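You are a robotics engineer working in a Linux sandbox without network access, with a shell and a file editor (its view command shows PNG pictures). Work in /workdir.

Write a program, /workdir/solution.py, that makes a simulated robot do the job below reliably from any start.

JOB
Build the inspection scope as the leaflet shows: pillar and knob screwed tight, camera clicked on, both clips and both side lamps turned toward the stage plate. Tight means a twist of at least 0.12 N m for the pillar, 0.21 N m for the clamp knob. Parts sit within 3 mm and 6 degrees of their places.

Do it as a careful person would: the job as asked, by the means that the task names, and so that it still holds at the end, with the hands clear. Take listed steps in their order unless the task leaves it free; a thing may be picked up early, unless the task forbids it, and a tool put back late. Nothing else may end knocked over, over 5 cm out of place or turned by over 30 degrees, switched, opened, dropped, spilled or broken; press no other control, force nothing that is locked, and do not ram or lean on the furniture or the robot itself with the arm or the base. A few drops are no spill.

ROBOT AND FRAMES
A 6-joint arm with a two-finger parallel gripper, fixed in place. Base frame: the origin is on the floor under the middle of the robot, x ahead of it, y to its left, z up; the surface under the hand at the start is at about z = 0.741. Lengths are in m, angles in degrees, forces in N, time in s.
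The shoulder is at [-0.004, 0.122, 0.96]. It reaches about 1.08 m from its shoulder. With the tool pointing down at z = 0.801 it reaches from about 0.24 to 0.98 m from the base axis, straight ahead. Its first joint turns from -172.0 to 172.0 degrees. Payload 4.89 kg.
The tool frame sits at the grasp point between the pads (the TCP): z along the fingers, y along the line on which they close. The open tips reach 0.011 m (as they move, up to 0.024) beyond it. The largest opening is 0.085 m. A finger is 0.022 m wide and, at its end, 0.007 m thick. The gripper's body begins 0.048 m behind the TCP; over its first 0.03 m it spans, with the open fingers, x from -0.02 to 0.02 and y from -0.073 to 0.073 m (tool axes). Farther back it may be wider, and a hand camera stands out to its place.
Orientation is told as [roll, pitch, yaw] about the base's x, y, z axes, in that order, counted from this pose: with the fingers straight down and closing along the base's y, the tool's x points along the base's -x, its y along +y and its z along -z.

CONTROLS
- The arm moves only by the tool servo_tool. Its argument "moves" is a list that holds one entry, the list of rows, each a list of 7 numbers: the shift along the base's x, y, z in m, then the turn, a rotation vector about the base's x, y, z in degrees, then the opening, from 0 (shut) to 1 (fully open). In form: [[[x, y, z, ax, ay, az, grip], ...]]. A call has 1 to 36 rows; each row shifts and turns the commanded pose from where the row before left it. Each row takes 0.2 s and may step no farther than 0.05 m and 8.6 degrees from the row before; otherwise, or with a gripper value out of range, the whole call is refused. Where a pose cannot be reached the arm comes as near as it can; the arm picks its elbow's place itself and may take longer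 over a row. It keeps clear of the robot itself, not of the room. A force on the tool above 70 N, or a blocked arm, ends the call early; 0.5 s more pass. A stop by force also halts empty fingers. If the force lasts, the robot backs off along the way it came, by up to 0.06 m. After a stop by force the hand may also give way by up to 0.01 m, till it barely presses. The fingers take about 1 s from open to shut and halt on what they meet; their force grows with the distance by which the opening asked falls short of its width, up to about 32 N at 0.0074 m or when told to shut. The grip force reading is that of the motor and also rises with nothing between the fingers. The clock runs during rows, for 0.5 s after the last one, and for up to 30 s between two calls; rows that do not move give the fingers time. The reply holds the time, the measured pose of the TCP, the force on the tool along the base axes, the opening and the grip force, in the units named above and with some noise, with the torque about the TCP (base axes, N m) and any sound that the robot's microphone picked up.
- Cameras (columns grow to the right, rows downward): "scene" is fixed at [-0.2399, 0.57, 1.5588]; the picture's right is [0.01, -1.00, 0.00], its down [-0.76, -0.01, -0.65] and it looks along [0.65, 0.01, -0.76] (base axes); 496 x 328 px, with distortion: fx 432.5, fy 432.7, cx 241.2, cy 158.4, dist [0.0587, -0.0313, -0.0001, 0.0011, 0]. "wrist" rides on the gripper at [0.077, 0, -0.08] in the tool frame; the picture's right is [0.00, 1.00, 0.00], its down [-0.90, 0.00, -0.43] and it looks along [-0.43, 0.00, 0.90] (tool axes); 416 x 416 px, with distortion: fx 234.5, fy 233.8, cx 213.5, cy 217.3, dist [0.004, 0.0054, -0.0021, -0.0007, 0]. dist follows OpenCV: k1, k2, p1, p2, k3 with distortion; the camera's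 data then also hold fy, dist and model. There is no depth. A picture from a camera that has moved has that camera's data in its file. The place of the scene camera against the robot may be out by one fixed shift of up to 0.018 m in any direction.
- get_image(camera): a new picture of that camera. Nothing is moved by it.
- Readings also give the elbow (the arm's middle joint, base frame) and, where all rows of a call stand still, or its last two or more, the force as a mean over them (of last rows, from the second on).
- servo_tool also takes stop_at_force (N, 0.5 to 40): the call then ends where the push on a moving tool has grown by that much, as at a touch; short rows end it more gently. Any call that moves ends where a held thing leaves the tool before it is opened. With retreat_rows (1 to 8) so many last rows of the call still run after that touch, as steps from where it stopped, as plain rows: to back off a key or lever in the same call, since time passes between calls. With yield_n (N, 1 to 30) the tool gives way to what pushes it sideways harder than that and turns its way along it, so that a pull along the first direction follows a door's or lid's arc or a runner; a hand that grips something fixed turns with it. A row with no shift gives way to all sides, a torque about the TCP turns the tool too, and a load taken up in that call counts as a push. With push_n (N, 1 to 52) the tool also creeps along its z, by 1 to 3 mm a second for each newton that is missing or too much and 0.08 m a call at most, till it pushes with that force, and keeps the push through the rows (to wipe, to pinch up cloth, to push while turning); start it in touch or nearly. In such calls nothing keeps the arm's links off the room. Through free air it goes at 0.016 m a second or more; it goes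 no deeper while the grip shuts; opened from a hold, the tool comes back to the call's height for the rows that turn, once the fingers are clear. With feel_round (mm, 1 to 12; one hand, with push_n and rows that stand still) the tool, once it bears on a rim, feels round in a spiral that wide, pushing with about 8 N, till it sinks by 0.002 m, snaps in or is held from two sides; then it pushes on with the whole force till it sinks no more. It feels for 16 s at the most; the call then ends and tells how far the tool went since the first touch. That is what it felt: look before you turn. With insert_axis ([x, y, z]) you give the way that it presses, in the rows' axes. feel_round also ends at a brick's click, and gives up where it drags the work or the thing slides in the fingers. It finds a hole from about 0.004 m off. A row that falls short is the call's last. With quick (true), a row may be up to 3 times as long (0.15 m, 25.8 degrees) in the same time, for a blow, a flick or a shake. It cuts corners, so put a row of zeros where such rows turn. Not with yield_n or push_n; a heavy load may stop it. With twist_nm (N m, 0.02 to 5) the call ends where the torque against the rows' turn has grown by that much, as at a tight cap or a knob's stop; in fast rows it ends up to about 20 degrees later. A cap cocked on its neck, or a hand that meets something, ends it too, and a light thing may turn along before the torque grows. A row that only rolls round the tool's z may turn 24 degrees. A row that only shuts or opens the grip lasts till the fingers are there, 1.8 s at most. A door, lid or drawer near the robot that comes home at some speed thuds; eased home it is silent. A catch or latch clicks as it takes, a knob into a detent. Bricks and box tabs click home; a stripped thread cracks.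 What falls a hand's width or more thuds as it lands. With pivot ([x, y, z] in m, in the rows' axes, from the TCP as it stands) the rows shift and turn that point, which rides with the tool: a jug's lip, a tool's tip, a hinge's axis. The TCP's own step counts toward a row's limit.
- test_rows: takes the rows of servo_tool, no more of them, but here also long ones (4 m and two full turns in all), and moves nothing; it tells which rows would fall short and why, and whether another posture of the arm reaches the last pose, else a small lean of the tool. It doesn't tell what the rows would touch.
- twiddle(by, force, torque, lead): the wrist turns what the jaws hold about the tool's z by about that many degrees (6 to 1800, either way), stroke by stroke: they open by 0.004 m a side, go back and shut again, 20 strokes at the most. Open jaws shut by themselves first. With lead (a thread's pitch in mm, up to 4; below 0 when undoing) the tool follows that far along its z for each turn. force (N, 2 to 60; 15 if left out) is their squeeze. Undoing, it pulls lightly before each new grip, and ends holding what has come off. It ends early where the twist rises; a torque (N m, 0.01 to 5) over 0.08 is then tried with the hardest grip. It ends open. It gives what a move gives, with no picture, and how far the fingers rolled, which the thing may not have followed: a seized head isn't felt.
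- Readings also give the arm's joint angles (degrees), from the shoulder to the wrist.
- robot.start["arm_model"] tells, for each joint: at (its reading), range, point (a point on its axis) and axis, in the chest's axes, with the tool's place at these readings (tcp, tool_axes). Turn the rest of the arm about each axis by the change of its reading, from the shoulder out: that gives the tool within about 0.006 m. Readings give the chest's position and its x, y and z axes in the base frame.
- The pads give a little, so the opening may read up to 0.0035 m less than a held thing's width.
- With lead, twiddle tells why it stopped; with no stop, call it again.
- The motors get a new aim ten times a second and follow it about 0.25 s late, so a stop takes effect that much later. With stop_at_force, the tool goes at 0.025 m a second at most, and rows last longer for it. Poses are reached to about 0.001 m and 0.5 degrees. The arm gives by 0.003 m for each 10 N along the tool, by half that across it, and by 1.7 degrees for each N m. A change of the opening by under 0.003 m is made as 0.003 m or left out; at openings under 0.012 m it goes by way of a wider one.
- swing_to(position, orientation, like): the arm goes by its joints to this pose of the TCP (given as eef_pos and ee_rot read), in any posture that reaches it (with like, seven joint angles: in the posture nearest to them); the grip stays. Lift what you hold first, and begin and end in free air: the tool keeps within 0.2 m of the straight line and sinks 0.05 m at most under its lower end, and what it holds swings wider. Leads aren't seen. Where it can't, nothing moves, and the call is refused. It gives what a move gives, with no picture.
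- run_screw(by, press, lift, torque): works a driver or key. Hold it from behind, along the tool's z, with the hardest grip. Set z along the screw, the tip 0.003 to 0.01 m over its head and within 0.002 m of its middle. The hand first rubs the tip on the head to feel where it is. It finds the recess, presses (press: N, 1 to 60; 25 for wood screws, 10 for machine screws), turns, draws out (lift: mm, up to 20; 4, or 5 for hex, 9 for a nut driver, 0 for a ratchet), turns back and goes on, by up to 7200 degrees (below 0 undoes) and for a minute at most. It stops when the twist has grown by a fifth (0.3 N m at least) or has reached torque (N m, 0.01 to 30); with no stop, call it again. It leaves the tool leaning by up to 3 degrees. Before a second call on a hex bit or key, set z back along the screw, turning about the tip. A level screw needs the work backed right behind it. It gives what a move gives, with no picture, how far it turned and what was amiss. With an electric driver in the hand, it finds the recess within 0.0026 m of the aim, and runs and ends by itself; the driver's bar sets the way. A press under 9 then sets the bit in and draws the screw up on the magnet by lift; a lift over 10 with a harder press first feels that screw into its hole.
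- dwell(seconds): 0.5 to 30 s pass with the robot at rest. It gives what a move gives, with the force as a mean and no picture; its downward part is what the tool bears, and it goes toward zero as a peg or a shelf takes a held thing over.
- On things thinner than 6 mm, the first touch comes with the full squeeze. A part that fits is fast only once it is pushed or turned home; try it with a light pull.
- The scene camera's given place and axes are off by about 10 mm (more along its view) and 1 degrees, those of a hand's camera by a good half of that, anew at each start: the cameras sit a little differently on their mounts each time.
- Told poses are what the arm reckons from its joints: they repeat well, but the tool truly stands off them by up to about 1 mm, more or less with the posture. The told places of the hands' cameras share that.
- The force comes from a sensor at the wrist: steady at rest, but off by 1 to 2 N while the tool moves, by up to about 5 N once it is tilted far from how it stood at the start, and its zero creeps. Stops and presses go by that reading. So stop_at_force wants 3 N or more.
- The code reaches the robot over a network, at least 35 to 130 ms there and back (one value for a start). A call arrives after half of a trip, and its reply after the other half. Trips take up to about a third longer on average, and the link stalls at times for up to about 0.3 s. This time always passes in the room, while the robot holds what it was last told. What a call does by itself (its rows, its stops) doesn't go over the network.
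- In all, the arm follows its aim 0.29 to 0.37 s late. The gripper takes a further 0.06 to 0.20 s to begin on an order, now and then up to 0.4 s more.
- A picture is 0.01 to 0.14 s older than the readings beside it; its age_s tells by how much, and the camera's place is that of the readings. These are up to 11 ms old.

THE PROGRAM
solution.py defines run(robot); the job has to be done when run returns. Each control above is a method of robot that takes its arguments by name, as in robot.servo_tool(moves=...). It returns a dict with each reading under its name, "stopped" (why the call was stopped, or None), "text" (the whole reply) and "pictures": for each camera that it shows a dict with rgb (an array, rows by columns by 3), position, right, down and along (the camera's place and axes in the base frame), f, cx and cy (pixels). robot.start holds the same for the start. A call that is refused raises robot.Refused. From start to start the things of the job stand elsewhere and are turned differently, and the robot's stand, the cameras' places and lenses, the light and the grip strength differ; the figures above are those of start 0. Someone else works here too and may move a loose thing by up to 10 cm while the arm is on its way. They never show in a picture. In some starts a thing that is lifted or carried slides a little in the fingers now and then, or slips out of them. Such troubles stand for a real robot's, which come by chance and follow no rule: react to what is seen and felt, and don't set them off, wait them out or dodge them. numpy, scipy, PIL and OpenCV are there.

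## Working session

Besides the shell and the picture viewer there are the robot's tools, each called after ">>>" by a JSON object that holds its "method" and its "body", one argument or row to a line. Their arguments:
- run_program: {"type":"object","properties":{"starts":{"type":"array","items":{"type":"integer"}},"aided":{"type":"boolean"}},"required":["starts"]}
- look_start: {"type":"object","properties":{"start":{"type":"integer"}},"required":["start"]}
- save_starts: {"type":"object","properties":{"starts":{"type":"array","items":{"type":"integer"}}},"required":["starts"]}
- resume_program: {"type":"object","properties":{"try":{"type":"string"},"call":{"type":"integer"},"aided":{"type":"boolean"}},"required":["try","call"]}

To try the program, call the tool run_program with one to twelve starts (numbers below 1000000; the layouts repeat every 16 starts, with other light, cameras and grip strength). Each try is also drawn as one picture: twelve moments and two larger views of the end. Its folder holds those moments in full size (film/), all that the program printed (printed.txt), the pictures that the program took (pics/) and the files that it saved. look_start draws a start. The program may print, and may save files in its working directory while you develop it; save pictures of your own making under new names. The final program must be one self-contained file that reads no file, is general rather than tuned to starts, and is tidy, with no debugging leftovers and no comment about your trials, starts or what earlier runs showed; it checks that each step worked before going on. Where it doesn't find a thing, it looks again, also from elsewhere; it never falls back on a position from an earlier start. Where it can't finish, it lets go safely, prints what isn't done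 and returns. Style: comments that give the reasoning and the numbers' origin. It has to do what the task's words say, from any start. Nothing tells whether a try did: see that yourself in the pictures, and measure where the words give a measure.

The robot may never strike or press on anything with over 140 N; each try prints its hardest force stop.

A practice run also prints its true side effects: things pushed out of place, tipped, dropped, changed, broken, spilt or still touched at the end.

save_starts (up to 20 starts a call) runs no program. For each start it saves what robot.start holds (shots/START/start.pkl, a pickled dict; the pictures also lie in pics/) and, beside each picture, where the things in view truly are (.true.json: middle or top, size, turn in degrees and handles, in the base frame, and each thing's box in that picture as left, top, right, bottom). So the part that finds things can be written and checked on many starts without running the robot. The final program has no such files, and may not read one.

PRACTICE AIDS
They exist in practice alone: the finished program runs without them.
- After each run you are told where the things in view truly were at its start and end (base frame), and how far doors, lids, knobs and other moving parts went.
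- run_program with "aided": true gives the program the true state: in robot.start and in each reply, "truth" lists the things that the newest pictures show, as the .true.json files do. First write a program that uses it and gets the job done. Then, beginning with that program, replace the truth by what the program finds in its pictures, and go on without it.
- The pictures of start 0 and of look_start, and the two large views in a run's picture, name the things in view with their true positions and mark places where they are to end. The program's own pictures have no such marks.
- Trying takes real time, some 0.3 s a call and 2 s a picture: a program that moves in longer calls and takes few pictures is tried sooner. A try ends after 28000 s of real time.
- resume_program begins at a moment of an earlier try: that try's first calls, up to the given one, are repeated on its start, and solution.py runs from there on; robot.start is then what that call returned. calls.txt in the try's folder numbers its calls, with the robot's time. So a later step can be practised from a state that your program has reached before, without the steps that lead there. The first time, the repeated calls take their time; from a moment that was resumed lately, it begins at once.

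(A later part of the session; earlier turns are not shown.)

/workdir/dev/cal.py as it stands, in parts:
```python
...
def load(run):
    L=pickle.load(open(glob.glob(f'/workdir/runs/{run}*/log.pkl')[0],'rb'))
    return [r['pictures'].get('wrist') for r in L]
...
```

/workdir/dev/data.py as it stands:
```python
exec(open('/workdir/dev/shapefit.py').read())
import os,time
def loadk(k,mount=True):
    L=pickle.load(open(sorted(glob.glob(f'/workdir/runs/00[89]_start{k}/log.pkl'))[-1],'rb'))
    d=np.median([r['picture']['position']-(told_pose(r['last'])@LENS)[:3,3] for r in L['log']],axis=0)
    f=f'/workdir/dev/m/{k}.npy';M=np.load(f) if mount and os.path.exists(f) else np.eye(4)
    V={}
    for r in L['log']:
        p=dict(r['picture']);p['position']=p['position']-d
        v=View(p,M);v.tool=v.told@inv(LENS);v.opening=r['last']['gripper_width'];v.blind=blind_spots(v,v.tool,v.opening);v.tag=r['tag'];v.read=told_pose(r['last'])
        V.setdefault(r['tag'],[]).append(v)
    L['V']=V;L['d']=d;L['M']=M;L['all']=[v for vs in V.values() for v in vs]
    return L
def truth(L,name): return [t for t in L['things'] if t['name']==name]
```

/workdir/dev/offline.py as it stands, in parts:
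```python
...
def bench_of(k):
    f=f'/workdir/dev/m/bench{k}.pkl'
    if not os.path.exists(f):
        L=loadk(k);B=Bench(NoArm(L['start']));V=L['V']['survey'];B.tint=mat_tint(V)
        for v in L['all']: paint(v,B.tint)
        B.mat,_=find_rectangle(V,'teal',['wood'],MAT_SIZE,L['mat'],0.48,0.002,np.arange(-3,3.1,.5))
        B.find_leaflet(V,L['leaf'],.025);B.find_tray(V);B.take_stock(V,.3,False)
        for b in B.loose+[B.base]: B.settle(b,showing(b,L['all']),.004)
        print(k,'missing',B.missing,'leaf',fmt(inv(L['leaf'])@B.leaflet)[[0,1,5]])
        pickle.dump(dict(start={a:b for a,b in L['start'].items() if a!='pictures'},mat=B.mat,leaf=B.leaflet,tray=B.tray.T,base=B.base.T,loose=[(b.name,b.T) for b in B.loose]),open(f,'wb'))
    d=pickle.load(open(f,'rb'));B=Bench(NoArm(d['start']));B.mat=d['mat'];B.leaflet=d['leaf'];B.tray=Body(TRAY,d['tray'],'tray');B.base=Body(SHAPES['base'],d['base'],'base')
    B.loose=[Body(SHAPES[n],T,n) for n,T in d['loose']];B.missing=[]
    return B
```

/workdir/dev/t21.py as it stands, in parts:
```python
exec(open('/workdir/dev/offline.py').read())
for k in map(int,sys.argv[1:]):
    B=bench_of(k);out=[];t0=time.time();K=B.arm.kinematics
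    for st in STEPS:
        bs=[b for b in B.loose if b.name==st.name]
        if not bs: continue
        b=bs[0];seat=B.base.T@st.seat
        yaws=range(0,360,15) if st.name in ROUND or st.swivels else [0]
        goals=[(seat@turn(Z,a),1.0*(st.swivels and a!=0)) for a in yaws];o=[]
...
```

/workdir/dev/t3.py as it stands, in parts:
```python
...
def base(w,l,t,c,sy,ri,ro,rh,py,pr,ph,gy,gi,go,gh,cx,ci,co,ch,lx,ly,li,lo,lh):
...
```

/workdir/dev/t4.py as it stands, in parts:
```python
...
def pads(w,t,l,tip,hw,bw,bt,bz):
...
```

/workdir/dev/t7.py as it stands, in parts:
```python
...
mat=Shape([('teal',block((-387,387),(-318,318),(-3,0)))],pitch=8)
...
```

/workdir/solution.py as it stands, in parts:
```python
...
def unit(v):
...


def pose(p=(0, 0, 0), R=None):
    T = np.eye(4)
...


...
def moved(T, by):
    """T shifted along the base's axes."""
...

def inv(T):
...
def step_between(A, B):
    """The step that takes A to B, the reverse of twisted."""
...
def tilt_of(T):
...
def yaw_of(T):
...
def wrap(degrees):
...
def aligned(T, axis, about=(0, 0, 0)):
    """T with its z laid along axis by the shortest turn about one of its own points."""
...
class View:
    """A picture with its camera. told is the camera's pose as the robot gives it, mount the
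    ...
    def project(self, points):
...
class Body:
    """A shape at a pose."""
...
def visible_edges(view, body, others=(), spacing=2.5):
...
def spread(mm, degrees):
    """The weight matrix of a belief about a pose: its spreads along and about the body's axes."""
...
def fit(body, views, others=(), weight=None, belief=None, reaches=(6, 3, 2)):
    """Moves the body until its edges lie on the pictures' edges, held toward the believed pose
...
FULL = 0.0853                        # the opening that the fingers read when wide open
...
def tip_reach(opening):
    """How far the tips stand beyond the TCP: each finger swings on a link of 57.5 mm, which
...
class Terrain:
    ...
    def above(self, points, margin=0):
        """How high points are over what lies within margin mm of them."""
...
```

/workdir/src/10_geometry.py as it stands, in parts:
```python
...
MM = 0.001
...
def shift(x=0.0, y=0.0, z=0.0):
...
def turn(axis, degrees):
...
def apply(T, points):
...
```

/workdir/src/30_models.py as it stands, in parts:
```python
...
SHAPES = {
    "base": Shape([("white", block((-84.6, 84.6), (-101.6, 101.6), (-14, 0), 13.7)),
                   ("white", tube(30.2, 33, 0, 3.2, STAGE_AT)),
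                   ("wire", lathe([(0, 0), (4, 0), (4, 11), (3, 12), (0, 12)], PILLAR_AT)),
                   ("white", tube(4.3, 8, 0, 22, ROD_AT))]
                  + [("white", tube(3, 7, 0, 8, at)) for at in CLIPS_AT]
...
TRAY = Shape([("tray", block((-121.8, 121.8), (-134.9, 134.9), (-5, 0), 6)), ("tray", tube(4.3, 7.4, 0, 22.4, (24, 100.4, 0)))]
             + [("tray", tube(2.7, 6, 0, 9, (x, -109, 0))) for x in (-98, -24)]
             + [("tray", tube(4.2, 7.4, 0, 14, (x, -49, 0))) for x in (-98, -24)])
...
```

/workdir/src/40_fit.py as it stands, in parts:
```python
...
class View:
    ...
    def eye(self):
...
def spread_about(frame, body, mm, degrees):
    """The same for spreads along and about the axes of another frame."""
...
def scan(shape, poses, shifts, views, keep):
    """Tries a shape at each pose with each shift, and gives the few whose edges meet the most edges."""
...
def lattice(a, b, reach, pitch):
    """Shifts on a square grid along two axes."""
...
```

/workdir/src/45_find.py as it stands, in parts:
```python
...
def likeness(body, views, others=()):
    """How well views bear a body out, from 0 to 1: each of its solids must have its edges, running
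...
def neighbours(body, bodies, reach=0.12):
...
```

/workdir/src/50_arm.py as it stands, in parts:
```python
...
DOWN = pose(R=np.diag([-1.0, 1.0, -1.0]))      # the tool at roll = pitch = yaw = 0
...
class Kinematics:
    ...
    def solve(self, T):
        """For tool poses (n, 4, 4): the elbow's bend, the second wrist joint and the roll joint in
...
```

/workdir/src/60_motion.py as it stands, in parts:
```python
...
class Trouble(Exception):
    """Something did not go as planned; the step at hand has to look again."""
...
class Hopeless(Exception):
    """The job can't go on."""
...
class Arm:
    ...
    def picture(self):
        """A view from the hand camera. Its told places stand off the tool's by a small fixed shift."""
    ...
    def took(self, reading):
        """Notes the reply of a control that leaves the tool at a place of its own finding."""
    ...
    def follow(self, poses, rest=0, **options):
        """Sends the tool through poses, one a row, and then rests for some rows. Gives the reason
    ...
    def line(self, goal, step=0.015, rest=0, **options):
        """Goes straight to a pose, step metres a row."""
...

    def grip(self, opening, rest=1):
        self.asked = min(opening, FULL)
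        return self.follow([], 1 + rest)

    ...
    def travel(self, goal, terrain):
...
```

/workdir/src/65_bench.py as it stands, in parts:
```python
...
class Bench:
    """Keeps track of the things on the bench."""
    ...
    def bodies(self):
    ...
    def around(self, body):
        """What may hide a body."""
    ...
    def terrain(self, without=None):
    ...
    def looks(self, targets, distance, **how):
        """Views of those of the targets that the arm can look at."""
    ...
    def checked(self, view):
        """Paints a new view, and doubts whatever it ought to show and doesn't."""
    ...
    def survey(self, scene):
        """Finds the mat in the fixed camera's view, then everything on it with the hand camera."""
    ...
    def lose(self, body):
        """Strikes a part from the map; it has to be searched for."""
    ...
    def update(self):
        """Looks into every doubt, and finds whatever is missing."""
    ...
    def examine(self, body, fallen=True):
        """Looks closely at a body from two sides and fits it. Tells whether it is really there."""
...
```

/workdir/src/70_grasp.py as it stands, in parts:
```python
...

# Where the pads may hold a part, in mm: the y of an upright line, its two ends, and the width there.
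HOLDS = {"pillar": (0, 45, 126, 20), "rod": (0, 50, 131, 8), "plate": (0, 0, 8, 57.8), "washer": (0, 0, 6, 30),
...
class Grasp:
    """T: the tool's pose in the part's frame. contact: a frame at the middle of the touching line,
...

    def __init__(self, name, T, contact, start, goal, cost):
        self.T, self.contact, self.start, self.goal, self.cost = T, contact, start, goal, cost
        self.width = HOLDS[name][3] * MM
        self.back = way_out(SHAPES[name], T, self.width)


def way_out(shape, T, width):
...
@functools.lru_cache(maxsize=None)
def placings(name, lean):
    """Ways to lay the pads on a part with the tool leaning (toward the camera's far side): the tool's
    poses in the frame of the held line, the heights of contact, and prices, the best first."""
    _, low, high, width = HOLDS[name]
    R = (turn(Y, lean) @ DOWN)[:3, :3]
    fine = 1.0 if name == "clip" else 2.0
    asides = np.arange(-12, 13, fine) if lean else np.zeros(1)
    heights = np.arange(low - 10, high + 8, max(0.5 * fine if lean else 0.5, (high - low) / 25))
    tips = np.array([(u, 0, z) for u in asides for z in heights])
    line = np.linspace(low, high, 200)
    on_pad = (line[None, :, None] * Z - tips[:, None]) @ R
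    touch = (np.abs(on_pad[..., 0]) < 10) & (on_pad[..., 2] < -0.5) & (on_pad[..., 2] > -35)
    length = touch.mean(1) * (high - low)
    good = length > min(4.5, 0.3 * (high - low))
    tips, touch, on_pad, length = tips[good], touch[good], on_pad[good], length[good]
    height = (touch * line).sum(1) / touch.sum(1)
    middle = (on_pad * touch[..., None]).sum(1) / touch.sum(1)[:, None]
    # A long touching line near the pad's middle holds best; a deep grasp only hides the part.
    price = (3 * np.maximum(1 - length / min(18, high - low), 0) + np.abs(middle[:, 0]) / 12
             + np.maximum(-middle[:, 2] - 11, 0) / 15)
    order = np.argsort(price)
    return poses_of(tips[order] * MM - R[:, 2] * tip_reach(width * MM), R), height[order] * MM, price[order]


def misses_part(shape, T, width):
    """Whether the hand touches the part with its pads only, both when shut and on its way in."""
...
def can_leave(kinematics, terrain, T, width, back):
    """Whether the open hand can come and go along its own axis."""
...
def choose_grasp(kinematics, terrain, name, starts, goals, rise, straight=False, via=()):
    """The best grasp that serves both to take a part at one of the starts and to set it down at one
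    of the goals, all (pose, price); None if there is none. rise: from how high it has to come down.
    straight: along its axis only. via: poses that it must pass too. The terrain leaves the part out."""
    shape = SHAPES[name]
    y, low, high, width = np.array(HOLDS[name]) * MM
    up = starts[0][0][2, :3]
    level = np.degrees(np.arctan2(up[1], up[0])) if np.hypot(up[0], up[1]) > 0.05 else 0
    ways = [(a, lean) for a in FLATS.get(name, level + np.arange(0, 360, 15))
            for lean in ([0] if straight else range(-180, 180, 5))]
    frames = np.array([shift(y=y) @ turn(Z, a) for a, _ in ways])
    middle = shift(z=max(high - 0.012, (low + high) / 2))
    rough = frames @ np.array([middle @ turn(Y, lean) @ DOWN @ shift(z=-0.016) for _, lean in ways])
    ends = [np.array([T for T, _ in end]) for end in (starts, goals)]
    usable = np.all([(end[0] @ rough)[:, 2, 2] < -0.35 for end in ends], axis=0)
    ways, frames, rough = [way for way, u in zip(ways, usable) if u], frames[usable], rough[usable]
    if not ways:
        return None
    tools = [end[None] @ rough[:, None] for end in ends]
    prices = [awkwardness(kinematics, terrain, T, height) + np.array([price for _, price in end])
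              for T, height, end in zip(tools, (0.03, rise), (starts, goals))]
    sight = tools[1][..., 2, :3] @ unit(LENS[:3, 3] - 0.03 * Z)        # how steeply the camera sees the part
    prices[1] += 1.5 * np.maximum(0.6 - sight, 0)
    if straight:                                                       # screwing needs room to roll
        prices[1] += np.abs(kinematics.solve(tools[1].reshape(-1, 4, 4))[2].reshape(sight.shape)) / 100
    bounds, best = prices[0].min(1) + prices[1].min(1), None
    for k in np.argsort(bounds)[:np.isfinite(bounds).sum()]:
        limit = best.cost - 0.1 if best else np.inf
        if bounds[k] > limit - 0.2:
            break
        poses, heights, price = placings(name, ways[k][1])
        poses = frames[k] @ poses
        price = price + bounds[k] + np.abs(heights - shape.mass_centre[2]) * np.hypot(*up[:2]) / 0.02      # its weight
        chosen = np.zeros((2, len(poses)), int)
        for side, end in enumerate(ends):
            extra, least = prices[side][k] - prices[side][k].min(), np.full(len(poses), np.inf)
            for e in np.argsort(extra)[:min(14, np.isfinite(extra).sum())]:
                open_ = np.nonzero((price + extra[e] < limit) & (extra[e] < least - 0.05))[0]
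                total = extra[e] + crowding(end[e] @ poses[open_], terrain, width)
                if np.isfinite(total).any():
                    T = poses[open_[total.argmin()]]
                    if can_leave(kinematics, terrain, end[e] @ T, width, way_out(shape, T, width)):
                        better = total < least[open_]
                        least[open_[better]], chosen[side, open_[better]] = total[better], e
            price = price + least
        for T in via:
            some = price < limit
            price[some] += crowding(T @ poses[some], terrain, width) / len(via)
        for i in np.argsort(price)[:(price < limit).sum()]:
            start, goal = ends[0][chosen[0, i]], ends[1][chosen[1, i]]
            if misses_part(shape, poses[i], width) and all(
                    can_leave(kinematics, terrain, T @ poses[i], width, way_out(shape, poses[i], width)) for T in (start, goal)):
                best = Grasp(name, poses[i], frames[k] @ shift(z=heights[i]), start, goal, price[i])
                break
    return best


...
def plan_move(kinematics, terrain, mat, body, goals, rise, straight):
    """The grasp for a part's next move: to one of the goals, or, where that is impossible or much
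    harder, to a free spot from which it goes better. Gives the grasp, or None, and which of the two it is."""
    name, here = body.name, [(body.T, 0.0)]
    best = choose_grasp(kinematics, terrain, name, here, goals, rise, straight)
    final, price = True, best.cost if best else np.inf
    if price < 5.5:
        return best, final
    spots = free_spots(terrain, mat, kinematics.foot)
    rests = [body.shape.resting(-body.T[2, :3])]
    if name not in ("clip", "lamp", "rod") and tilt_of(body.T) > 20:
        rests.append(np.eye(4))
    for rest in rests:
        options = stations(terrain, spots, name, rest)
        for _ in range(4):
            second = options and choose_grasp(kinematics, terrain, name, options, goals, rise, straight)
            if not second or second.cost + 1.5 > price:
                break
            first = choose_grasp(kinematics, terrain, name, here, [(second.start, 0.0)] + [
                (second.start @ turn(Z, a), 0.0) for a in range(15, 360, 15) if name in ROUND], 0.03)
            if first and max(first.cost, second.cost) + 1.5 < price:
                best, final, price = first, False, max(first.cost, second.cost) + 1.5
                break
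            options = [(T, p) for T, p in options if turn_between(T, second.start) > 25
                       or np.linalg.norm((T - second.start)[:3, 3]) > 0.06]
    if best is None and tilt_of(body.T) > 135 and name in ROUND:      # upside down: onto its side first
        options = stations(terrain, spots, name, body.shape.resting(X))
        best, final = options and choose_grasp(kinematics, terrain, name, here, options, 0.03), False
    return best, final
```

```bash
cd /workdir && python - <<'E'
s=open('src/70_grasp.py').read()
a=s.index('# Where the pads may');b=s.index('GAP =')
s=s[:a]+'''class Hold:
    """A line in a part, along the z of a frame, on which the pads may close; measures in mm.
    flats: the only turns of the hand about it that meet flat sides squarely."""

    def __init__(self, low, high, width, frame=np.eye(4), flats=None, price=0.0):
        self.low, self.high, self.width, self.frame, self.flats, self.price = low, high, width, frame, flats, price


HOLDS = {
    "pillar": [Hold(45, 126, 20)], "rod": [Hold(50, 131, 8)], "plate": [Hold(0, 8, 57.8)], "washer": [Hold(0, 6, 30)],
    "long sleeve": [Hold(0, 60, 30)], "short sleeve": [Hold(0, 30, 30)], "knob": [Hold(13.5, 25.4, 32)],
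    "lens": [Hold(48, 72.8, 46), Hold(74, 94, 34, price=0.5), Hold(0, 48, 38, price=1)],
    "camera": [Hold(6, 46, 46, flats=(0, 90, 180, 270))],
    "ring lamp": [Hold(0, 18, 21.6, shift(y=-0.03), (90, 270)), Hold(0, 18, 72, shift(y=-0.08), price=3)],
    "lens arm": [Hold(0, 22, 21.6, shift(y=-0.035), (90, 270)), Hold(0, 22, 52, shift(y=-0.08), price=3)],
    # The second holds of these serve to fetch a part that lies crosswise at the end of the reach.
    "clip": [Hold(8.5, 19.5, 11), Hold(16, 32, 0.9, shift(z=0.00785) @ turn(Y, 90), (90, 270), 6)],
    "lamp": [Hold(13, 37, 14.8), Hold(3.5, 17.7, 13.8, shift(0.0133, 0, 0.0674) @ turn(Y, 126.5), price=6)],
    "adapter": [Hold(16, 36, 32), Hold(-8, 8, 40, shift(z=0.02) @ turn(Y, 90), (90, 270), 4)],
}
'''+s[b:]
s=s.replace('''    def __init__(self, name, T, contact, start, goal, cost):
        self.T, self.contact, self.start, self.goal, self.cost = T, contact, start, goal, cost
        self.width = HOLDS[name][3] * MM
        self.back = way_out(SHAPES[name], T, self.width)''','''    def __init__(self, T, contact, width, back, start, goal, cost):
        self.T, self.contact, self.width, self.back = T, contact, width, back
        self.start, self.goal, self.cost = start, goal, cost''')
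s=s.replace('def placings(name, lean)','def placings(hold, lean)').replace('_, low, high, width = HOLDS[name]\n    R =','low, high, width = hold.low, hold.high, hold.width\n    R =').replace('1.0 if name == "clip" else 2.0','1.0 if width < 12 else 2.0')
a=s.index('    y, low, high, width = np.array(HOLDS');b=s.index('    ends = [np.array')
s=s[:a]+'''    ways = []
    for hold in HOLDS[name]:
        up = (starts[0][0] @ hold.frame)[2, :3]
        level = np.degrees(np.arctan2(up[1], up[0])) if abs(up[2]) < 0.999 else 0      # closes level
        turns = np.arange(0, 360, 15) if abs(up[2]) > 0.5 else np.add.outer((0, 180), (0, -7, 7, -14, 14)).ravel()
        ways += [(hold, a, lean) for a in hold.flats or level + turns for lean in range(-180, 180, 5)]
    frames = np.array([hold.frame @ turn(Z, a) for hold, a, _ in ways])
    rough = frames @ np.array([shift(z=max(hold.high - 12, (hold.low + hold.high) / 2) * MM) @ turn(Y, lean) @ DOWN
                               @ shift(z=-0.016) for hold, _, lean in ways])
'''+s[b:]
s=s.replace('''    if straight:                                                       # screwing needs room to roll
        prices[1] += np.abs(kinematics.solve(tools[1].reshape(-1, 4, 4))[2].reshape(sight.shape)) / 100
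    bounds, best = prices[0].min(1) + prices[1].min(1), None
''','''    if straight:                                                       # screwing is easiest along the axis
        prices[1] += np.where(tools[1][..., 2, 2] < -0.999, 0, 4)
        prices[1] += np.abs(kinematics.solve(tools[1].reshape(-1, 4, 4))[2].reshape(sight.shape)) / 100
    bounds, best = prices[0].min(1) + prices[1].min(1) + [hold.price for hold, _, _ in ways], None
''')
s=s.replace('''        poses, heights, price = placings(name, ways[k][1])
        poses = frames[k] @ poses
        price = price + bounds[k] + np.abs(heights - shape.mass_centre[2]) * np.hypot(*up[:2]) / 0.02      # its weight
''','''        poses, heights, price = placings(ways[k][0], ways[k][2])
        poses, width = frames[k] @ poses, ways[k][0].width * MM
        lever = (apply(frames[k], heights[:, None] * Z) - shape.mass_centre) @ ends[0][0][:2, :3].T
        price = price + bounds[k] + np.maximum(np.linalg.norm(lever, axis=1) - 0.025, 0) / 0.02      # its weight turns it
''')
s=s.replace('''            if misses_part(shape, poses[i], width) and all(
                    can_leave(kinematics, terrain, T @ poses[i], width, way_out(shape, poses[i], width)) for T in (start, goal)):
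                best = Grasp(name, poses[i], frames[k] @ shift(z=heights[i]), start, goal, price[i])
''','''            back = way_out(shape, poses[i], width)
            if misses_part(shape, poses[i], width) and all(can_leave(kinematics, terrain, T @ poses[i], width, back)
                                                           for T in (start, goal)):
                best = Grasp(poses[i], frames[k] @ shift(z=heights[i]), width, back, start, goal, price[i])
''')
s=s.replace("    if price < 5.5:\n","    if price < (4 if straight else 5.5):\n")
open('src/70_grasp.py','w').write(s)
E
rm dev/m/bench{0,1,2}.pkl; sed -i "s/B.take_stock(V,.3,False)/B.take_stock(V,.3,False);B.loose=[b for b in B.loose if b.name!='clip' or min(np.linalg.norm(b.middle-t['centre']) for t in truth(L,'stage clip'))<.02]/" dev/offline.py
export OMP_NUM_THREADS=1; (timeout 1500 python dev/t21.py 0 2  > /tmp/a.txt 2>&1 &  timeout 1500 python dev/t21.py 10 12 5 >/tmp/b.txt 2>&1; wait); cat /tmp/a.txt /tmp/b.txt | grep -v -i "warn\|mass_centre" | tail -30
```

```text
0 missing [] leaf [  5.08 -35.44   1.32]
0 pillar 4.7(4/5), clip 1.4(0/5)>6.9(50/40), knob 4.7(9/10), lamp 6.2(47/39 t), lamp 4.2(6/10)>6.5(44/45 t) 84s
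2 missing [] leaf [-3.67  7.91 -2.  ]
2 plate 4.3(5/4), ring lamp 5.9(20/20), short sleeve 4.8(44/45), lamp 1.3(3/15)>6.2(44/45), lamp 1.8(16/15)>11.7(64/25 t) 96s
10 lamp 0.5(0/5)>6.2(44/45), lamp 10.0(20/20)>6.5(44/44 t) 60s
12 pillar 4.9(9/10), lens arm 3.3(24/24)>0.4(5/5), knob 5.1(14/15), lamp 3.8(3/12)>6.2(44/45), lamp 2.7(12/11)>6.5(44/45 t) 37s
5 pillar 0.4(4/5)>0.1(0/0), lamp 6.4(44/45), lamp 0.9(0/1)>6.5(44/44 t) 79s
```

```bash
cd /workdir && python - <<'E'
s=open('src/60_motion.py').read()
s=s.replace('''    def grip(self''','''    def reach(self, goal, step=0.015, rest=0, **options):
        """Like line, but allows for the little by which the tool now stands off its aim."""
        return self.line(goal @ inv(self.tool) @ self.aim, step, rest, **options)

    def feel(self):
        """The force on the tool and the torque about the TCP, after rows that stood still."""
        return np.r_[self.reading.get("mean force", self.reading["wrist_force"]), self.reading["wrist_torque"]]

    def grip(self''')
open('src/60_motion.py','w').write(s)
E
cat > src/80_hand.py <<'E'


# ---------------------------------------------------------------- taking, carrying and letting go

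class Hand:
    """Handles one part at a time, and keeps track of how it sits between the pads."""

    def __init__(self, arm, bench):
        self.arm, self.bench, self.grasp = arm, bench, None

    @property
    def part(self):
        """The pose of the held part."""
        return self.arm.tool @ self.arm.in_hand

    def holding(self):
        """The pads give, so the opening reads up to 3.5 mm less than the width."""
        return -4.5 * MM < self.arm.opening - self.grasp.width < 3 * MM

    def move(self, T, step=0.015, rest=0, **options):
        """Takes the held part straight to a pose. Gives the reason for a stop by force, if any."""
        stop = self.arm.reach(T @ inv(self.arm.in_hand), step, rest, **options)
        if not self.holding():
            raise Trouble("it slipped out")
        return stop

    def take(self, body, grasp):
        arm, bench = self.arm, self.bench
        arm.grip(grasp.width + GAP)
        arm.travel(body.T @ grasp.T @ shift(z=-grasp.back), bench.terrain())
        view = bench.checked(arm.picture())
        if any(b.doubted for b in [body] + neighbours(body, bench.loose, 0.05)):
            raise Trouble("things have moved")
        fit(body, [view], bench.around(body), spread_about(pose(body.middle), body, (1, 1, 0.3), (0.1, 0.1, 1)), reaches=(4, 2, 2))
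        self.grasp, goal = grasp, body.T @ grasp.T
        arm.reach(goal @ shift(z=-grasp.back + 0.004), rest=2)
        stop = arm.reach(goal @ shift(z=-0.005), 0.005, rest=2, stop_at_force=6)
        stop = stop or arm.reach(goal, 0.0012, rest=2, stop_at_force=4)
        if stop and np.linalg.norm((arm.tool - goal)[:3, 3]) > 2 * MM:
            body.doubted = True
            self.draw_back()
            raise Trouble("the fingers met something")
        if stop:
            arm.line(moved(arm.aim, Z * 0.8 * MM))
        arm.grip(0, rest=2)
        if not self.holding():
            body.doubted = True
            self.draw_back()
            raise Trouble("the grasp missed")
        # The pads centre the part and turn it square to them.
        contact = inv(arm.tool) @ body.T @ grasp.contact @ turn(X, -90)
        contact = aligned(moved(contact, -Y * contact[1, 3]), Y) @ turn(X, 90)
        self.seat(contact @ inv(grasp.contact), body)
        bench.loose = [b for b in bench.loose if b is not body]
        bench.held = body

    def seat(self, in_hand, body):
        self.arm.in_hand, self.arm.load = in_hand, apply(in_hand, body.shape.sparse)

    def rise_for(self, T):
        """How far the part has to be raised from a pose to be clear of everything."""
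        return max(0.0, -self.bench.terrain().above(apply(T, self.bench.held.shape.sparse), 7).min()) + 0.015

    def lift(self):
        if self.move(moved(self.part, Z * self.rise_for(self.part)), 0.005, rest=2, stop_at_force=25):
            raise Trouble("it is stuck")
        self.sight(self.bench.checked(self.arm.picture()))

    def sight(self, view):
        """Fits the held part. It can slide on the pads and turn about their line, and a pin about its own."""
        body, arm = self.bench.held, self.arm
        others = self.bench.around(body)
        believed = view.tool @ arm.in_hand
        contact = believed @ self.grasp.contact

        def attempt(T, mm, degrees):
            body.T = T
            weight = spread_about(T @ self.grasp.contact, body, (mm, 0.4, mm), (0.3, degrees, 3))
            fit(body, [view], others, weight, reaches=(5, 3, 2, 2))
            return likeness(body, [view], others), body.T

        best = attempt(believed, 0.5, 1.5)
        slid = np.linalg.norm((best[1] @ self.grasp.contact - contact)[:3, 3])
        if best[0] < SURE or slid > 1.2 * MM:
            poses = [contact @ turn(Y, a) @ inv(self.grasp.contact) for a in range(-40, 41, 4)]
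            shifts = lattice(contact[:3, 0], contact[:3, 2], 0.015, 0.0015)
            for T in [best[1]] + scan(body.shape, poses, shifts, [view], 4):
                score, T = attempt(T, 3, 5)
                best = max(best, (score - 0.04, T), key=lambda pair: pair[0])
        body.likeness, body.T = best if best[0] > GONE else (best[0], believed)
        self.seat(inv(view.tool) @ body.T, body)

    def carry(self, T):
        """Takes the part to above a pose."""
        self.arm.travel(moved(T, Z * self.rise_for(T)) @ inv(self.arm.in_hand), self.bench.terrain())
        if not self.holding():
            raise Trouble("it slipped out")

    def set_down(self, T):
        """Puts the part on the mat."""
        self.carry(T)
        self.sight(self.bench.checked(self.arm.picture()))
        T = self.feasible(T)
        self.move(moved(T, Z * 0.004), 0.005, rest=2, stop_at_force=5)
        self.move(moved(T, -Z * 0.003), 0.0008, rest=2, stop_at_force=3.5)
        self.bench.loose.append(self.let_go())

    def feasible(self, T):
        return T

    def let_go(self):
        body, self.bench.held = self.bench.held, None
        body.T = self.part
        self.arm.load = np.zeros((0, 3))
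        self.draw_back(way_out(body.shape, inv(self.arm.in_hand), self.grasp.width))
        return body

    def draw_back(self, back=None):
        """Opens the fingers and takes them off the part along the tool's axis."""
        arm = self.arm
        arm.grip(self.grasp.width + GAP, rest=2)
        if arm.line(arm.aim @ shift(z=-(back or self.grasp.back)), 0.005, rest=1, stop_at_force=15):
            arm.line(moved(arm.aim, Z * 0.03), 0.005, stop_at_force=25)
E
cat > src/85_job.py <<'E'


# ---------------------------------------------------------------- building

# Offsets to try when a part lands on a rim, in mm: the aim itself, then rings round it.
PECKS = [np.zeros(3)] + [turn(Z, 360 * (k + 0.5 * ring) / (6 * ring))[:3, 0] * 0.65 * ring * MM
                         for ring in (1, 2, 3) for k in range(6 * ring)]


class Builder:
    def __init__(self, robot):
        self.robot, self.arm = robot, Arm(robot)
        self.bench = Bench(self.arm)
        self.hand = Hand(self.arm, self.bench)

    def built(self, name):
        return next(b for b in self.bench.built if b.name == name)

    # ------------------------------------------------------------ lining up

    def sight_base(self, views):
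        bench = self.bench
        others = [b for b in bench.around(bench.base) if b not in bench.built]
        fit(bench.base, views, others, spread((2, 2, 1), (0.1, 0.1, 1)), aligned(bench.base.T, Z), (6, 3, 2, 2), bench.built)

    def aims(self, step, view):
        """For each rim, the pose at seat level in line with which the part passes it, from a new view."""
        bench = self.bench
        self.sight_base([view])
        self.hand.sight(view)
        seat = bench.base.T @ step.seat
        if step.mate:
            mate = self.built(step.mate)
            probe = Body(mate.shape, mate.T)
            fit(probe, [view], bench.around(mate), spread((0.4, 0.4, 0.1), (0.02, 0.02, 0.2)), reaches=(2, 2))
            at = apply(inv(mate.step.seat), step.seat[:3, 3])
            seat = moved(seat, (apply(probe.T, at) - seat[:3, 3]) * (1, 1, 0))
        if step.name in ROUND or step.swivels:
            seat = seat @ turn(Z, yaw_of(inv(seat) @ aligned(self.hand.part, seat[:3, 2])))
        if len(step.rims) == 1:
            return [seat]
        rod = self.built("rod")                             # it leans in its socket
        probe = Body(rod.shape, rod.T)
        weight = spread_about(rod.T @ shift(z=0.011), rod, (0.2, 0.2, 0.1), (1, 1, 0.1))
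        fit(probe, [view], bench.around(rod), weight, reaches=(6, 3, 2))
        return [moved(seat, (apply(probe.T, (0, 0, 0.132)) - apply(seat, (0, 0.03, step.rims[0]))) * (1, 1, 0)), seat]

    def line_up(self, step, goal):
        """Brings the part to just above its first rim."""
        hand, bench = self.hand, self.bench
        hand.carry(goal)
        for k in range(5):
            view = bench.checked(self.arm.picture())
            if bench.base.doubted:
                raise Trouble("the base has moved")
            aims = self.aims(step, view)
            hover = aims[0] @ shift(z=step.rims[0] + 0.004)
            if k and np.linalg.norm((hover - hand.part)[:3, 3]) < 0.3 * MM:
                break
            if not k:
                hand.move(moved(hover, Z * (hand.part - hover)[2, 3]), 0.004, rest=2)
            if hand.move(hover, 0.004, rest=3, stop_at_force=5):
                raise Trouble("it met something on the way down")
        return aims

    # ------------------------------------------------------------ putting in

    def pass_rim(self, aim, rim, free):
        """Feels the part over a rim, pressing with what 3 mm of the arm's give make, some 10 N.
        Gives the aim at which it went in."""
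        hand, arm = self.hand, self.arm
        sag = inv(arm.tool) @ arm.aim
        for offset in PECKS:
            for _ in range(3):
                tool = moved(aim, offset) @ inv(arm.in_hand) @ sag
                arm.line(moved(tool, Z * (rim + 1.2 * MM)), 0.002, rest=1)
                arm.line(moved(tool, Z * (rim - 2.7 * MM)), 0.001, rest=4)
                force = (arm.feel() - free)[:3]
                if force[2] < 2.5:
                    return moved(aim, offset + force * (1, 1, 0) / 8 * MM)
                arm.line(moved(tool, Z * (rim + 1.2 * MM)), 0.002)
                if np.linalg.norm(force[:2]) < 0.3 * force[2]:
                    break
                offset = offset + unit(force * (1, 1, 0)) * 0.5 * MM      # a chamfer points the way
        raise Trouble("it doesn't go in")

    def insert(self, step, goal):
        hand, arm = self.hand, self.arm
        aims = self.line_up(step, goal)
        arm.follow([], 4)
        free = arm.feel()
        for aim, rim in zip(aims, step.rims):
            aim = self.pass_rim(aim, rim, free)
        for _ in range(12):
            height = (inv(aim) @ hand.part)[2, 3]
            lower = max(height - 0.02, 0.004) if height > 0.006 else -0.003
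            stop = arm.line(moved(arm.aim, Z * (lower - height)), 0.003 if lower > 0 else 0.0008, rest=3, stop_at_force=8)
            if (inv(aim) @ hand.part)[2, 3] < 1.5 * MM:
                return
            arm.line(moved(arm.aim, (arm.feel() - free)[:3] * (1, 1, 0) / 8 * MM))
        raise Trouble("it doesn't go home")

    def screw(self, step, goal):
        hand, arm = self.hand, self.arm
        aim = self.line_up(step, goal)[0]
        hand.move(aim, 0.001, rest=3, stop_at_force=5)
        print("height", (inv(aim) @ hand.part)[2, 3])
        torque, pitch = step.screw
        for _ in range(3):
            arm.took(self.robot.twiddle(by=1800, force=15, torque=1.5 * torque, lead=pitch))
            print(arm.reading["text"], (inv(aim) @ hand.part)[2, 3])
            if "twist" in arm.reading["text"]:
                break

    def confirm(self, step, body):
        """Looks whether a part that was let go sits in its seat. If not, it counts as loose again."""
        bench = self.bench
        bench.loose.append(body)
        self.arm.grip(FULL) if False else None
        views = [bench.checked(self.arm.picture())]
        views += bench.looks([body.middle], 0.14 + body.shape.radius, apart=views, size=body.shape.radius + 0.03)
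        self.sight_base(views)
        body.doubted = False
        fit(body, views, bench.around(body), spread_about(body.T, body, 2, 3), reaches=(6, 3, 2))
        body.likeness = likeness(body, views, bench.around(body))
        off = inv(bench.base.T @ step.seat) @ body.T
        print("confirm", step.name, round(body.likeness, 2), fmt(off))
        bench.loose.remove(body)
        body.step, body.seat = step, inv(bench.base.T) @ body.T
        bench.built.append(body)

    # ------------------------------------------------------------ the steps

    def fetch(self, step):
        """Gets a part for the step into the hand, in a grasp that can place it. Gives its pose there."""
        bench, hand = self.bench, self.hand
        for _ in range(4):
            bench.update()
            body = next(b for b in bench.loose if b.name == step.name)
            bench.looks([body.middle], 0.3, size=0.15)
            if not bench.examine(body):
                bench.lose(body)
                continue
            seat = bench.base.T @ step.seat
            yaws = range(0, 360, 15) if step.name in ROUND or step.swivels else [0]
            goals = [(seat @ turn(Z, yaw), 1.0 * (step.swivels and yaw != 0)) for yaw in yaws]
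            grasp, final = plan_move(self.arm.kinematics, bench.terrain(body), bench.mat, body, goals,
                                     step.rims[0] + 0.02, bool(step.screw))
            if not grasp:
                raise Hopeless(f"there is no way to take the {step.name}")
            hand.take(body, grasp)
            hand.lift()
            if final:
                return grasp.goal
            hand.set_down(grasp.goal)
        raise Trouble("it can't be brought into a good grasp")

    def do(self, step):
        goal = self.fetch(step)
        (self.screw if step.screw else self.insert)(step, goal)
        self.confirm(step, self.hand.let_go())


def run(robot):
    builder = Builder(robot)
    builder.bench.survey(View(robot.start["pictures"]["scene"]))
    for step in STEPS:
        builder.do(step)
E
cat > dev/wrap.py <<'E'


# ================================================================= practice wrapper
import pickle, sys, time, traceback, base64, zlib
np.set_printoptions(precision=2, suppress=True, linewidth=200)
def fmt(T):
    s=step_between(np.eye(4),T); return np.round(np.r_[s[:3]*1000,np.degrees(s[3:])],2)
class Spy:
    def __init__(s,r,n=0): s.r=r;s.start=r.start;s.n=n;s.Refused=r.Refused;s.last=r.start;s.truth=[];s.log=open('log.txt','w')
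    def note(s,*a): print(s.n,*a,file=s.log,flush=True)
    def __getattr__(s,name):
        def call(**k):
            r=getattr(s.r,name)(**k);s.n+=1
            if r.get('truth'): s.truth=r['truth']
            if name=='get_image': return r
            s.last=r;f=sys._getframe(1);who=[]
            while f and len(who)<2:
                if f.f_code.co_name not in('follow','line','reach','move','<lambda>','inner'): who.append(f.f_code.co_name)
                f=f.f_back
            sound=[l for l in r['text'].split('\n') if 'sound' in l.lower() or 'heard' in l.lower()]
            if who[0]!='travel' or r['stopped'] or sound:
                s.note('/'.join(who),name if name!='servo_tool' else '',np.round(np.array(r['eef_pos'])*1000,1),'F',np.array(r.get('mean force',r['wrist_force'])).round(1),'M',(np.array(r['wrist_torque'])*1000).round(),'w%.1f'%(r['gripper_width']*1000),(r['stopped'] or '')[:90],*sound)
            if name!='servo_tool': s.note(r['text'])
            return r
        return call
def overlay(view,centre,half,sc,bodies,label):
    u=view.project(np.array([centre]))[0];M=np.array([[sc,0,-(u[0]-half)*sc],[0,sc,-(u[1]-half)*sc]],float)
    im=cv2.warpAffine(view.rgb[:,:,::-1],M,(int(2*half*sc),)*2,flags=cv2.INTER_CUBIC);im=(255*(im/255.)**.65).astype(np.uint8)
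    for b in bodies:
        e=visible_edges(view,b,[o for o in bodies if o is not b],4.0)
        for q in e.uv@M[:,:2].T+M[:,2]: cv2.circle(im,(int(q[0]*8),int(q[1]*8)),6,(0,0,255) if b is bodies[0] else (0,255,0),-1,cv2.LINE_AA,3)
    cv2.putText(im,label,(3,16),0,.5,(0,255,255),1);cv2.imwrite('o_%04d.png'%SPY.n,im)
def after(cls,name):
    def deco(fn):
        old=getattr(cls,name) if isinstance(cls,type) else cls[name]
        def inner(*a,**k):
            pre=getattr(fn,'pre',lambda *a,**k:None)(*a,**k);r=old(*a,**k);fn(r,pre,*a,**k);return r
        setattr(cls,name,inner) if isinstance(cls,type) else cls.__setitem__(name,inner)
        return fn
    return deco
@after(Hand,'sight')
def _s(r,pre,s,view):
    b=s.bench.held;c=s.grasp.contact;SPY.note('sight',b.name,'%.2f'%b.likeness,fmt(inv(pre@c)@s.arm.in_hand@c))
    overlay(view,b.T[:3,3],80,2,[b,s.bench.base]+s.bench.built,'%d %s %.2f'%(SPY.n,b.name,b.likeness))
_s.pre=lambda s,view:s.arm.in_hand
@after(Builder,'aims')
def _a(r,pre,s,step,view): SPY.note('aims base',fmt(inv(pre)@s.bench.base.T),'aim',*[fmt(inv(s.bench.base.T@step.seat)@T)[:3] for T in r],'part',fmt(inv(r[0])@s.hand.part))
_a.pre=lambda s,*a:s.bench.base.T
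@after(Bench,'examine')
def _e(r,pre,s,body,*a):
    SPY.note('examine',body.name,r,'%.2f'%body.likeness,fmt(inv(pre)@body.T),'tilt %.0f'%tilt_of(body.T),np.round(apply(inv(s.mat),body.middle)*1000))
    if getattr(body,'views',None): overlay(body.views[-1],body.middle,80,2,[body],'%d ex %s %.2f'%(SPY.n,body.name,body.likeness))
_e.pre=lambda s,body,*a:body.T
@after(globals(),'plan_move')
def _p(r,pre,k,t,m,body,*a):
    g=r[0];SPY.note('plan',body.name,g and '%.1f lean %d/%d'%(g.cost,tilt_of(body.T@g.T@DOWN),tilt_of(g.goal@g.T@DOWN)),r[1],g and fmt(g.T@shift(z=tip_reach(g.width)))[:3])
class Pk(pickle.Pickler):
    def persistent_id(s,o):
        for k,v in SHARED.items():
            if v is o: return k
        return 'none' if isinstance(o,(View,Terrain)) else None
class Uk(pickle.Unpickler):
    def persistent_load(s,k): return SHARED.get(k)
    def find_class(s,m,n): return globals()[n] if n in('Builder','Arm','Bench','Hand','Body','Kinematics','Grasp','Step') else super().find_class(m,n)
def snapshot(b,i):
    import io
    b.bench._terrain=None,None;f=io.BytesIO();Pk(f).dump((b,i,SPY.n));open('state_%02d.txt'%i,'w').write('%d %s'%(SPY.n,base64.b64encode(zlib.compress(f.getvalue())).decode()))
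def run(robot):
    import io,types
    global SPY,SHARED
    SPY=Spy(robot);SHARED={'robot':SPY,'TRAY':TRAY,**{'s'+k:v for k,v in SHAPES.items()},**{'step%d'%i:s for i,s in enumerate(STEPS)}}
    if __name__ not in sys.modules or not hasattr(sys.modules[__name__],'Builder'):
        m=types.ModuleType(__name__);m.__dict__.update(globals());sys.modules[__name__]=m
    if STATE: b,first,SPY.n=Uk(io.BytesIO(zlib.decompress(base64.b64decode(STATE)))).load()
    else:
        b,first=Builder(SPY),0;b.bench.survey(View(robot.start['pictures']['scene']))
        SPY.note('survey',fmt(b.arm.mount),b.bench.missing,[(p.name,round(p.likeness,2)) for p in b.bench.loose])
    for i,step in list(enumerate(STEPS))[first:LAST]:
        snapshot(b,i);SPY.note('=====',i,step.name,'t=%.0f'%SPY.last['time_s'])
        try: b.do(step)
        except Exception:
            print('FAILED at',i,step.name,traceback.format_exc()[-700:]);SPY.note(traceback.format_exc());return
    snapshot(b,LAST)
E
cat > build.sh <<'E'
#!/bin/bash
# build.sh LAST [try step]
cd /workdir; cat src/*.py dev/wrap.py > solution.py
echo "LAST=$1" >> solution.py
if [ -n "$2" ]; then f=$(ls runs/$2*/state_$(printf %02d $3).txt); echo "STATE='$(cut -d' ' -f2 $f)'" >> solution.py; echo "resume $(dirname $f) call $(cut -d' ' -f1 $f)"; else echo "STATE=None" >> solution.py; fi
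python -c "import ast;ast.parse(open('solution.py').read())"
E
chmod +x build.sh; ./build.sh 4
```

```text
(no output)
```

>>> {"method": "run_program", "body": {
  "starts": [7]
}}

```text
start 7: the program ran to its end; ended at 123 s after 54 calls; force stops 0; side effects: vm pillar is still touched; picture: runs/010_start7/film.png
truly, at the start (base frame, m): scope base middle [0.75, 0.014, 0.76], turned -90.0 degrees; stage plate middle [0.778, 0.279, 0.746], turned 98.0 degrees; stage clip middle [0.522, -0.114, 0.75], turned 67.0 degrees; side lamp middle [0.897, -0.11, 0.749], turned 69.0 degrees; stage clip middle [0.575, -0.053, 0.75], turned 146.0 degrees; side lamp middle [0.73, -0.255, 0.754], turned -134.0 degrees; guide rod middle [0.796, -0.258, 0.813], turned -90.0 degrees; long sleeve middle [0.494, -0.3, 0.772], turned 97.0 degrees; short sleeve middle [0.624, -0.201, 0.762], turned -1.0 degrees; ring lamp middle [0.753, 0.186, 0.751], turned -86.0 degrees; lens arm middle [0.571, 0.355, 0.753], turned 75.0 degrees; top washer middle [0.586, -0.322, 0.757], turned -90.0 degrees; zoom lens middle [0.614, 0.176, 0.789], turned -22.0 degrees; camera adapter middle [0.958, -0.306, 0.762], turned -77.0 degrees; pillar middle [0.796, -0.322, 0.821], turned -90.0 degrees; clamp knob middle [0.729, -0.396, 0.755], turned 50.0 degrees
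truly, at the end (base frame, m): scope base middle [0.75, 0.014, 0.76], turned -90.0 degrees; stage plate middle [0.778, 0.279, 0.746], turned 98.0 degrees; stage clip middle [0.522, -0.114, 0.75], turned 67.0 degrees; side lamp middle [0.897, -0.11, 0.749], turned 69.0 degrees; stage clip middle [0.575, -0.053, 0.75], turned 146.0 degrees; side lamp middle [0.73, -0.255, 0.754], turned -134.0 degrees; guide rod middle [0.796, -0.258, 0.813], turned -90.0 degrees; long sleeve middle [0.494, -0.3, 0.772], turned 97.0 degrees; short sleeve middle [0.624, -0.201, 0.762], turned -1.0 degrees; ring lamp middle [0.753, 0.186, 0.751], turned -86.0 degrees; lens arm middle [0.571, 0.355, 0.753], turned 75.0 degrees; top washer middle [0.586, -0.322, 0.757], turned -90.0 degrees; zoom lens middle [0.614, 0.176, 0.789], turned -22.0 degrees; camera adapter middle [0.958, -0.306, 0.762], turned -77.0 degrees; pillar middle [0.806, 0.015, 0.85], turned -28.0 degrees; clamp knob middle [0.729, -0.396, 0.755], turned 50.0 degrees
FAILED at 0 pillar ^^^^^^^^^^^^^^^^^^^^^^^^^^^^^^^^^^^^^^^^^^^^^
  File "solution.py", line 481, in fit
    H, g = weight.copy(), -weight @ step_between(belief, body.T)
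                                    ~~~~~~~~~~~~^^^^^^^^^^^^^^^^
  File "solution.py", line 75, in step_between
    return np.r_[D[:3, 3], Rotation.from_matrix(D[:3, :3]).as_rotvec()]
                           ~~~~~~~~~~~~~~~~~~~~^^^^^^^^^^^
  File "scipy/spatial/transform/_rotation.pyx", line 1143, in scipy.spatial.transform._rotation.Rotation.from_matrix
ValueError: Non-positive determinant (left-handed or null coordinate frame) in rotation matrix 0: [[1.43e+21 7.83e+21 8.73e+21]
 [7.29e+21 4.00e+22 4.46e+22]
 [8.11e+21 4.45e+22 4.96e+22]].
```

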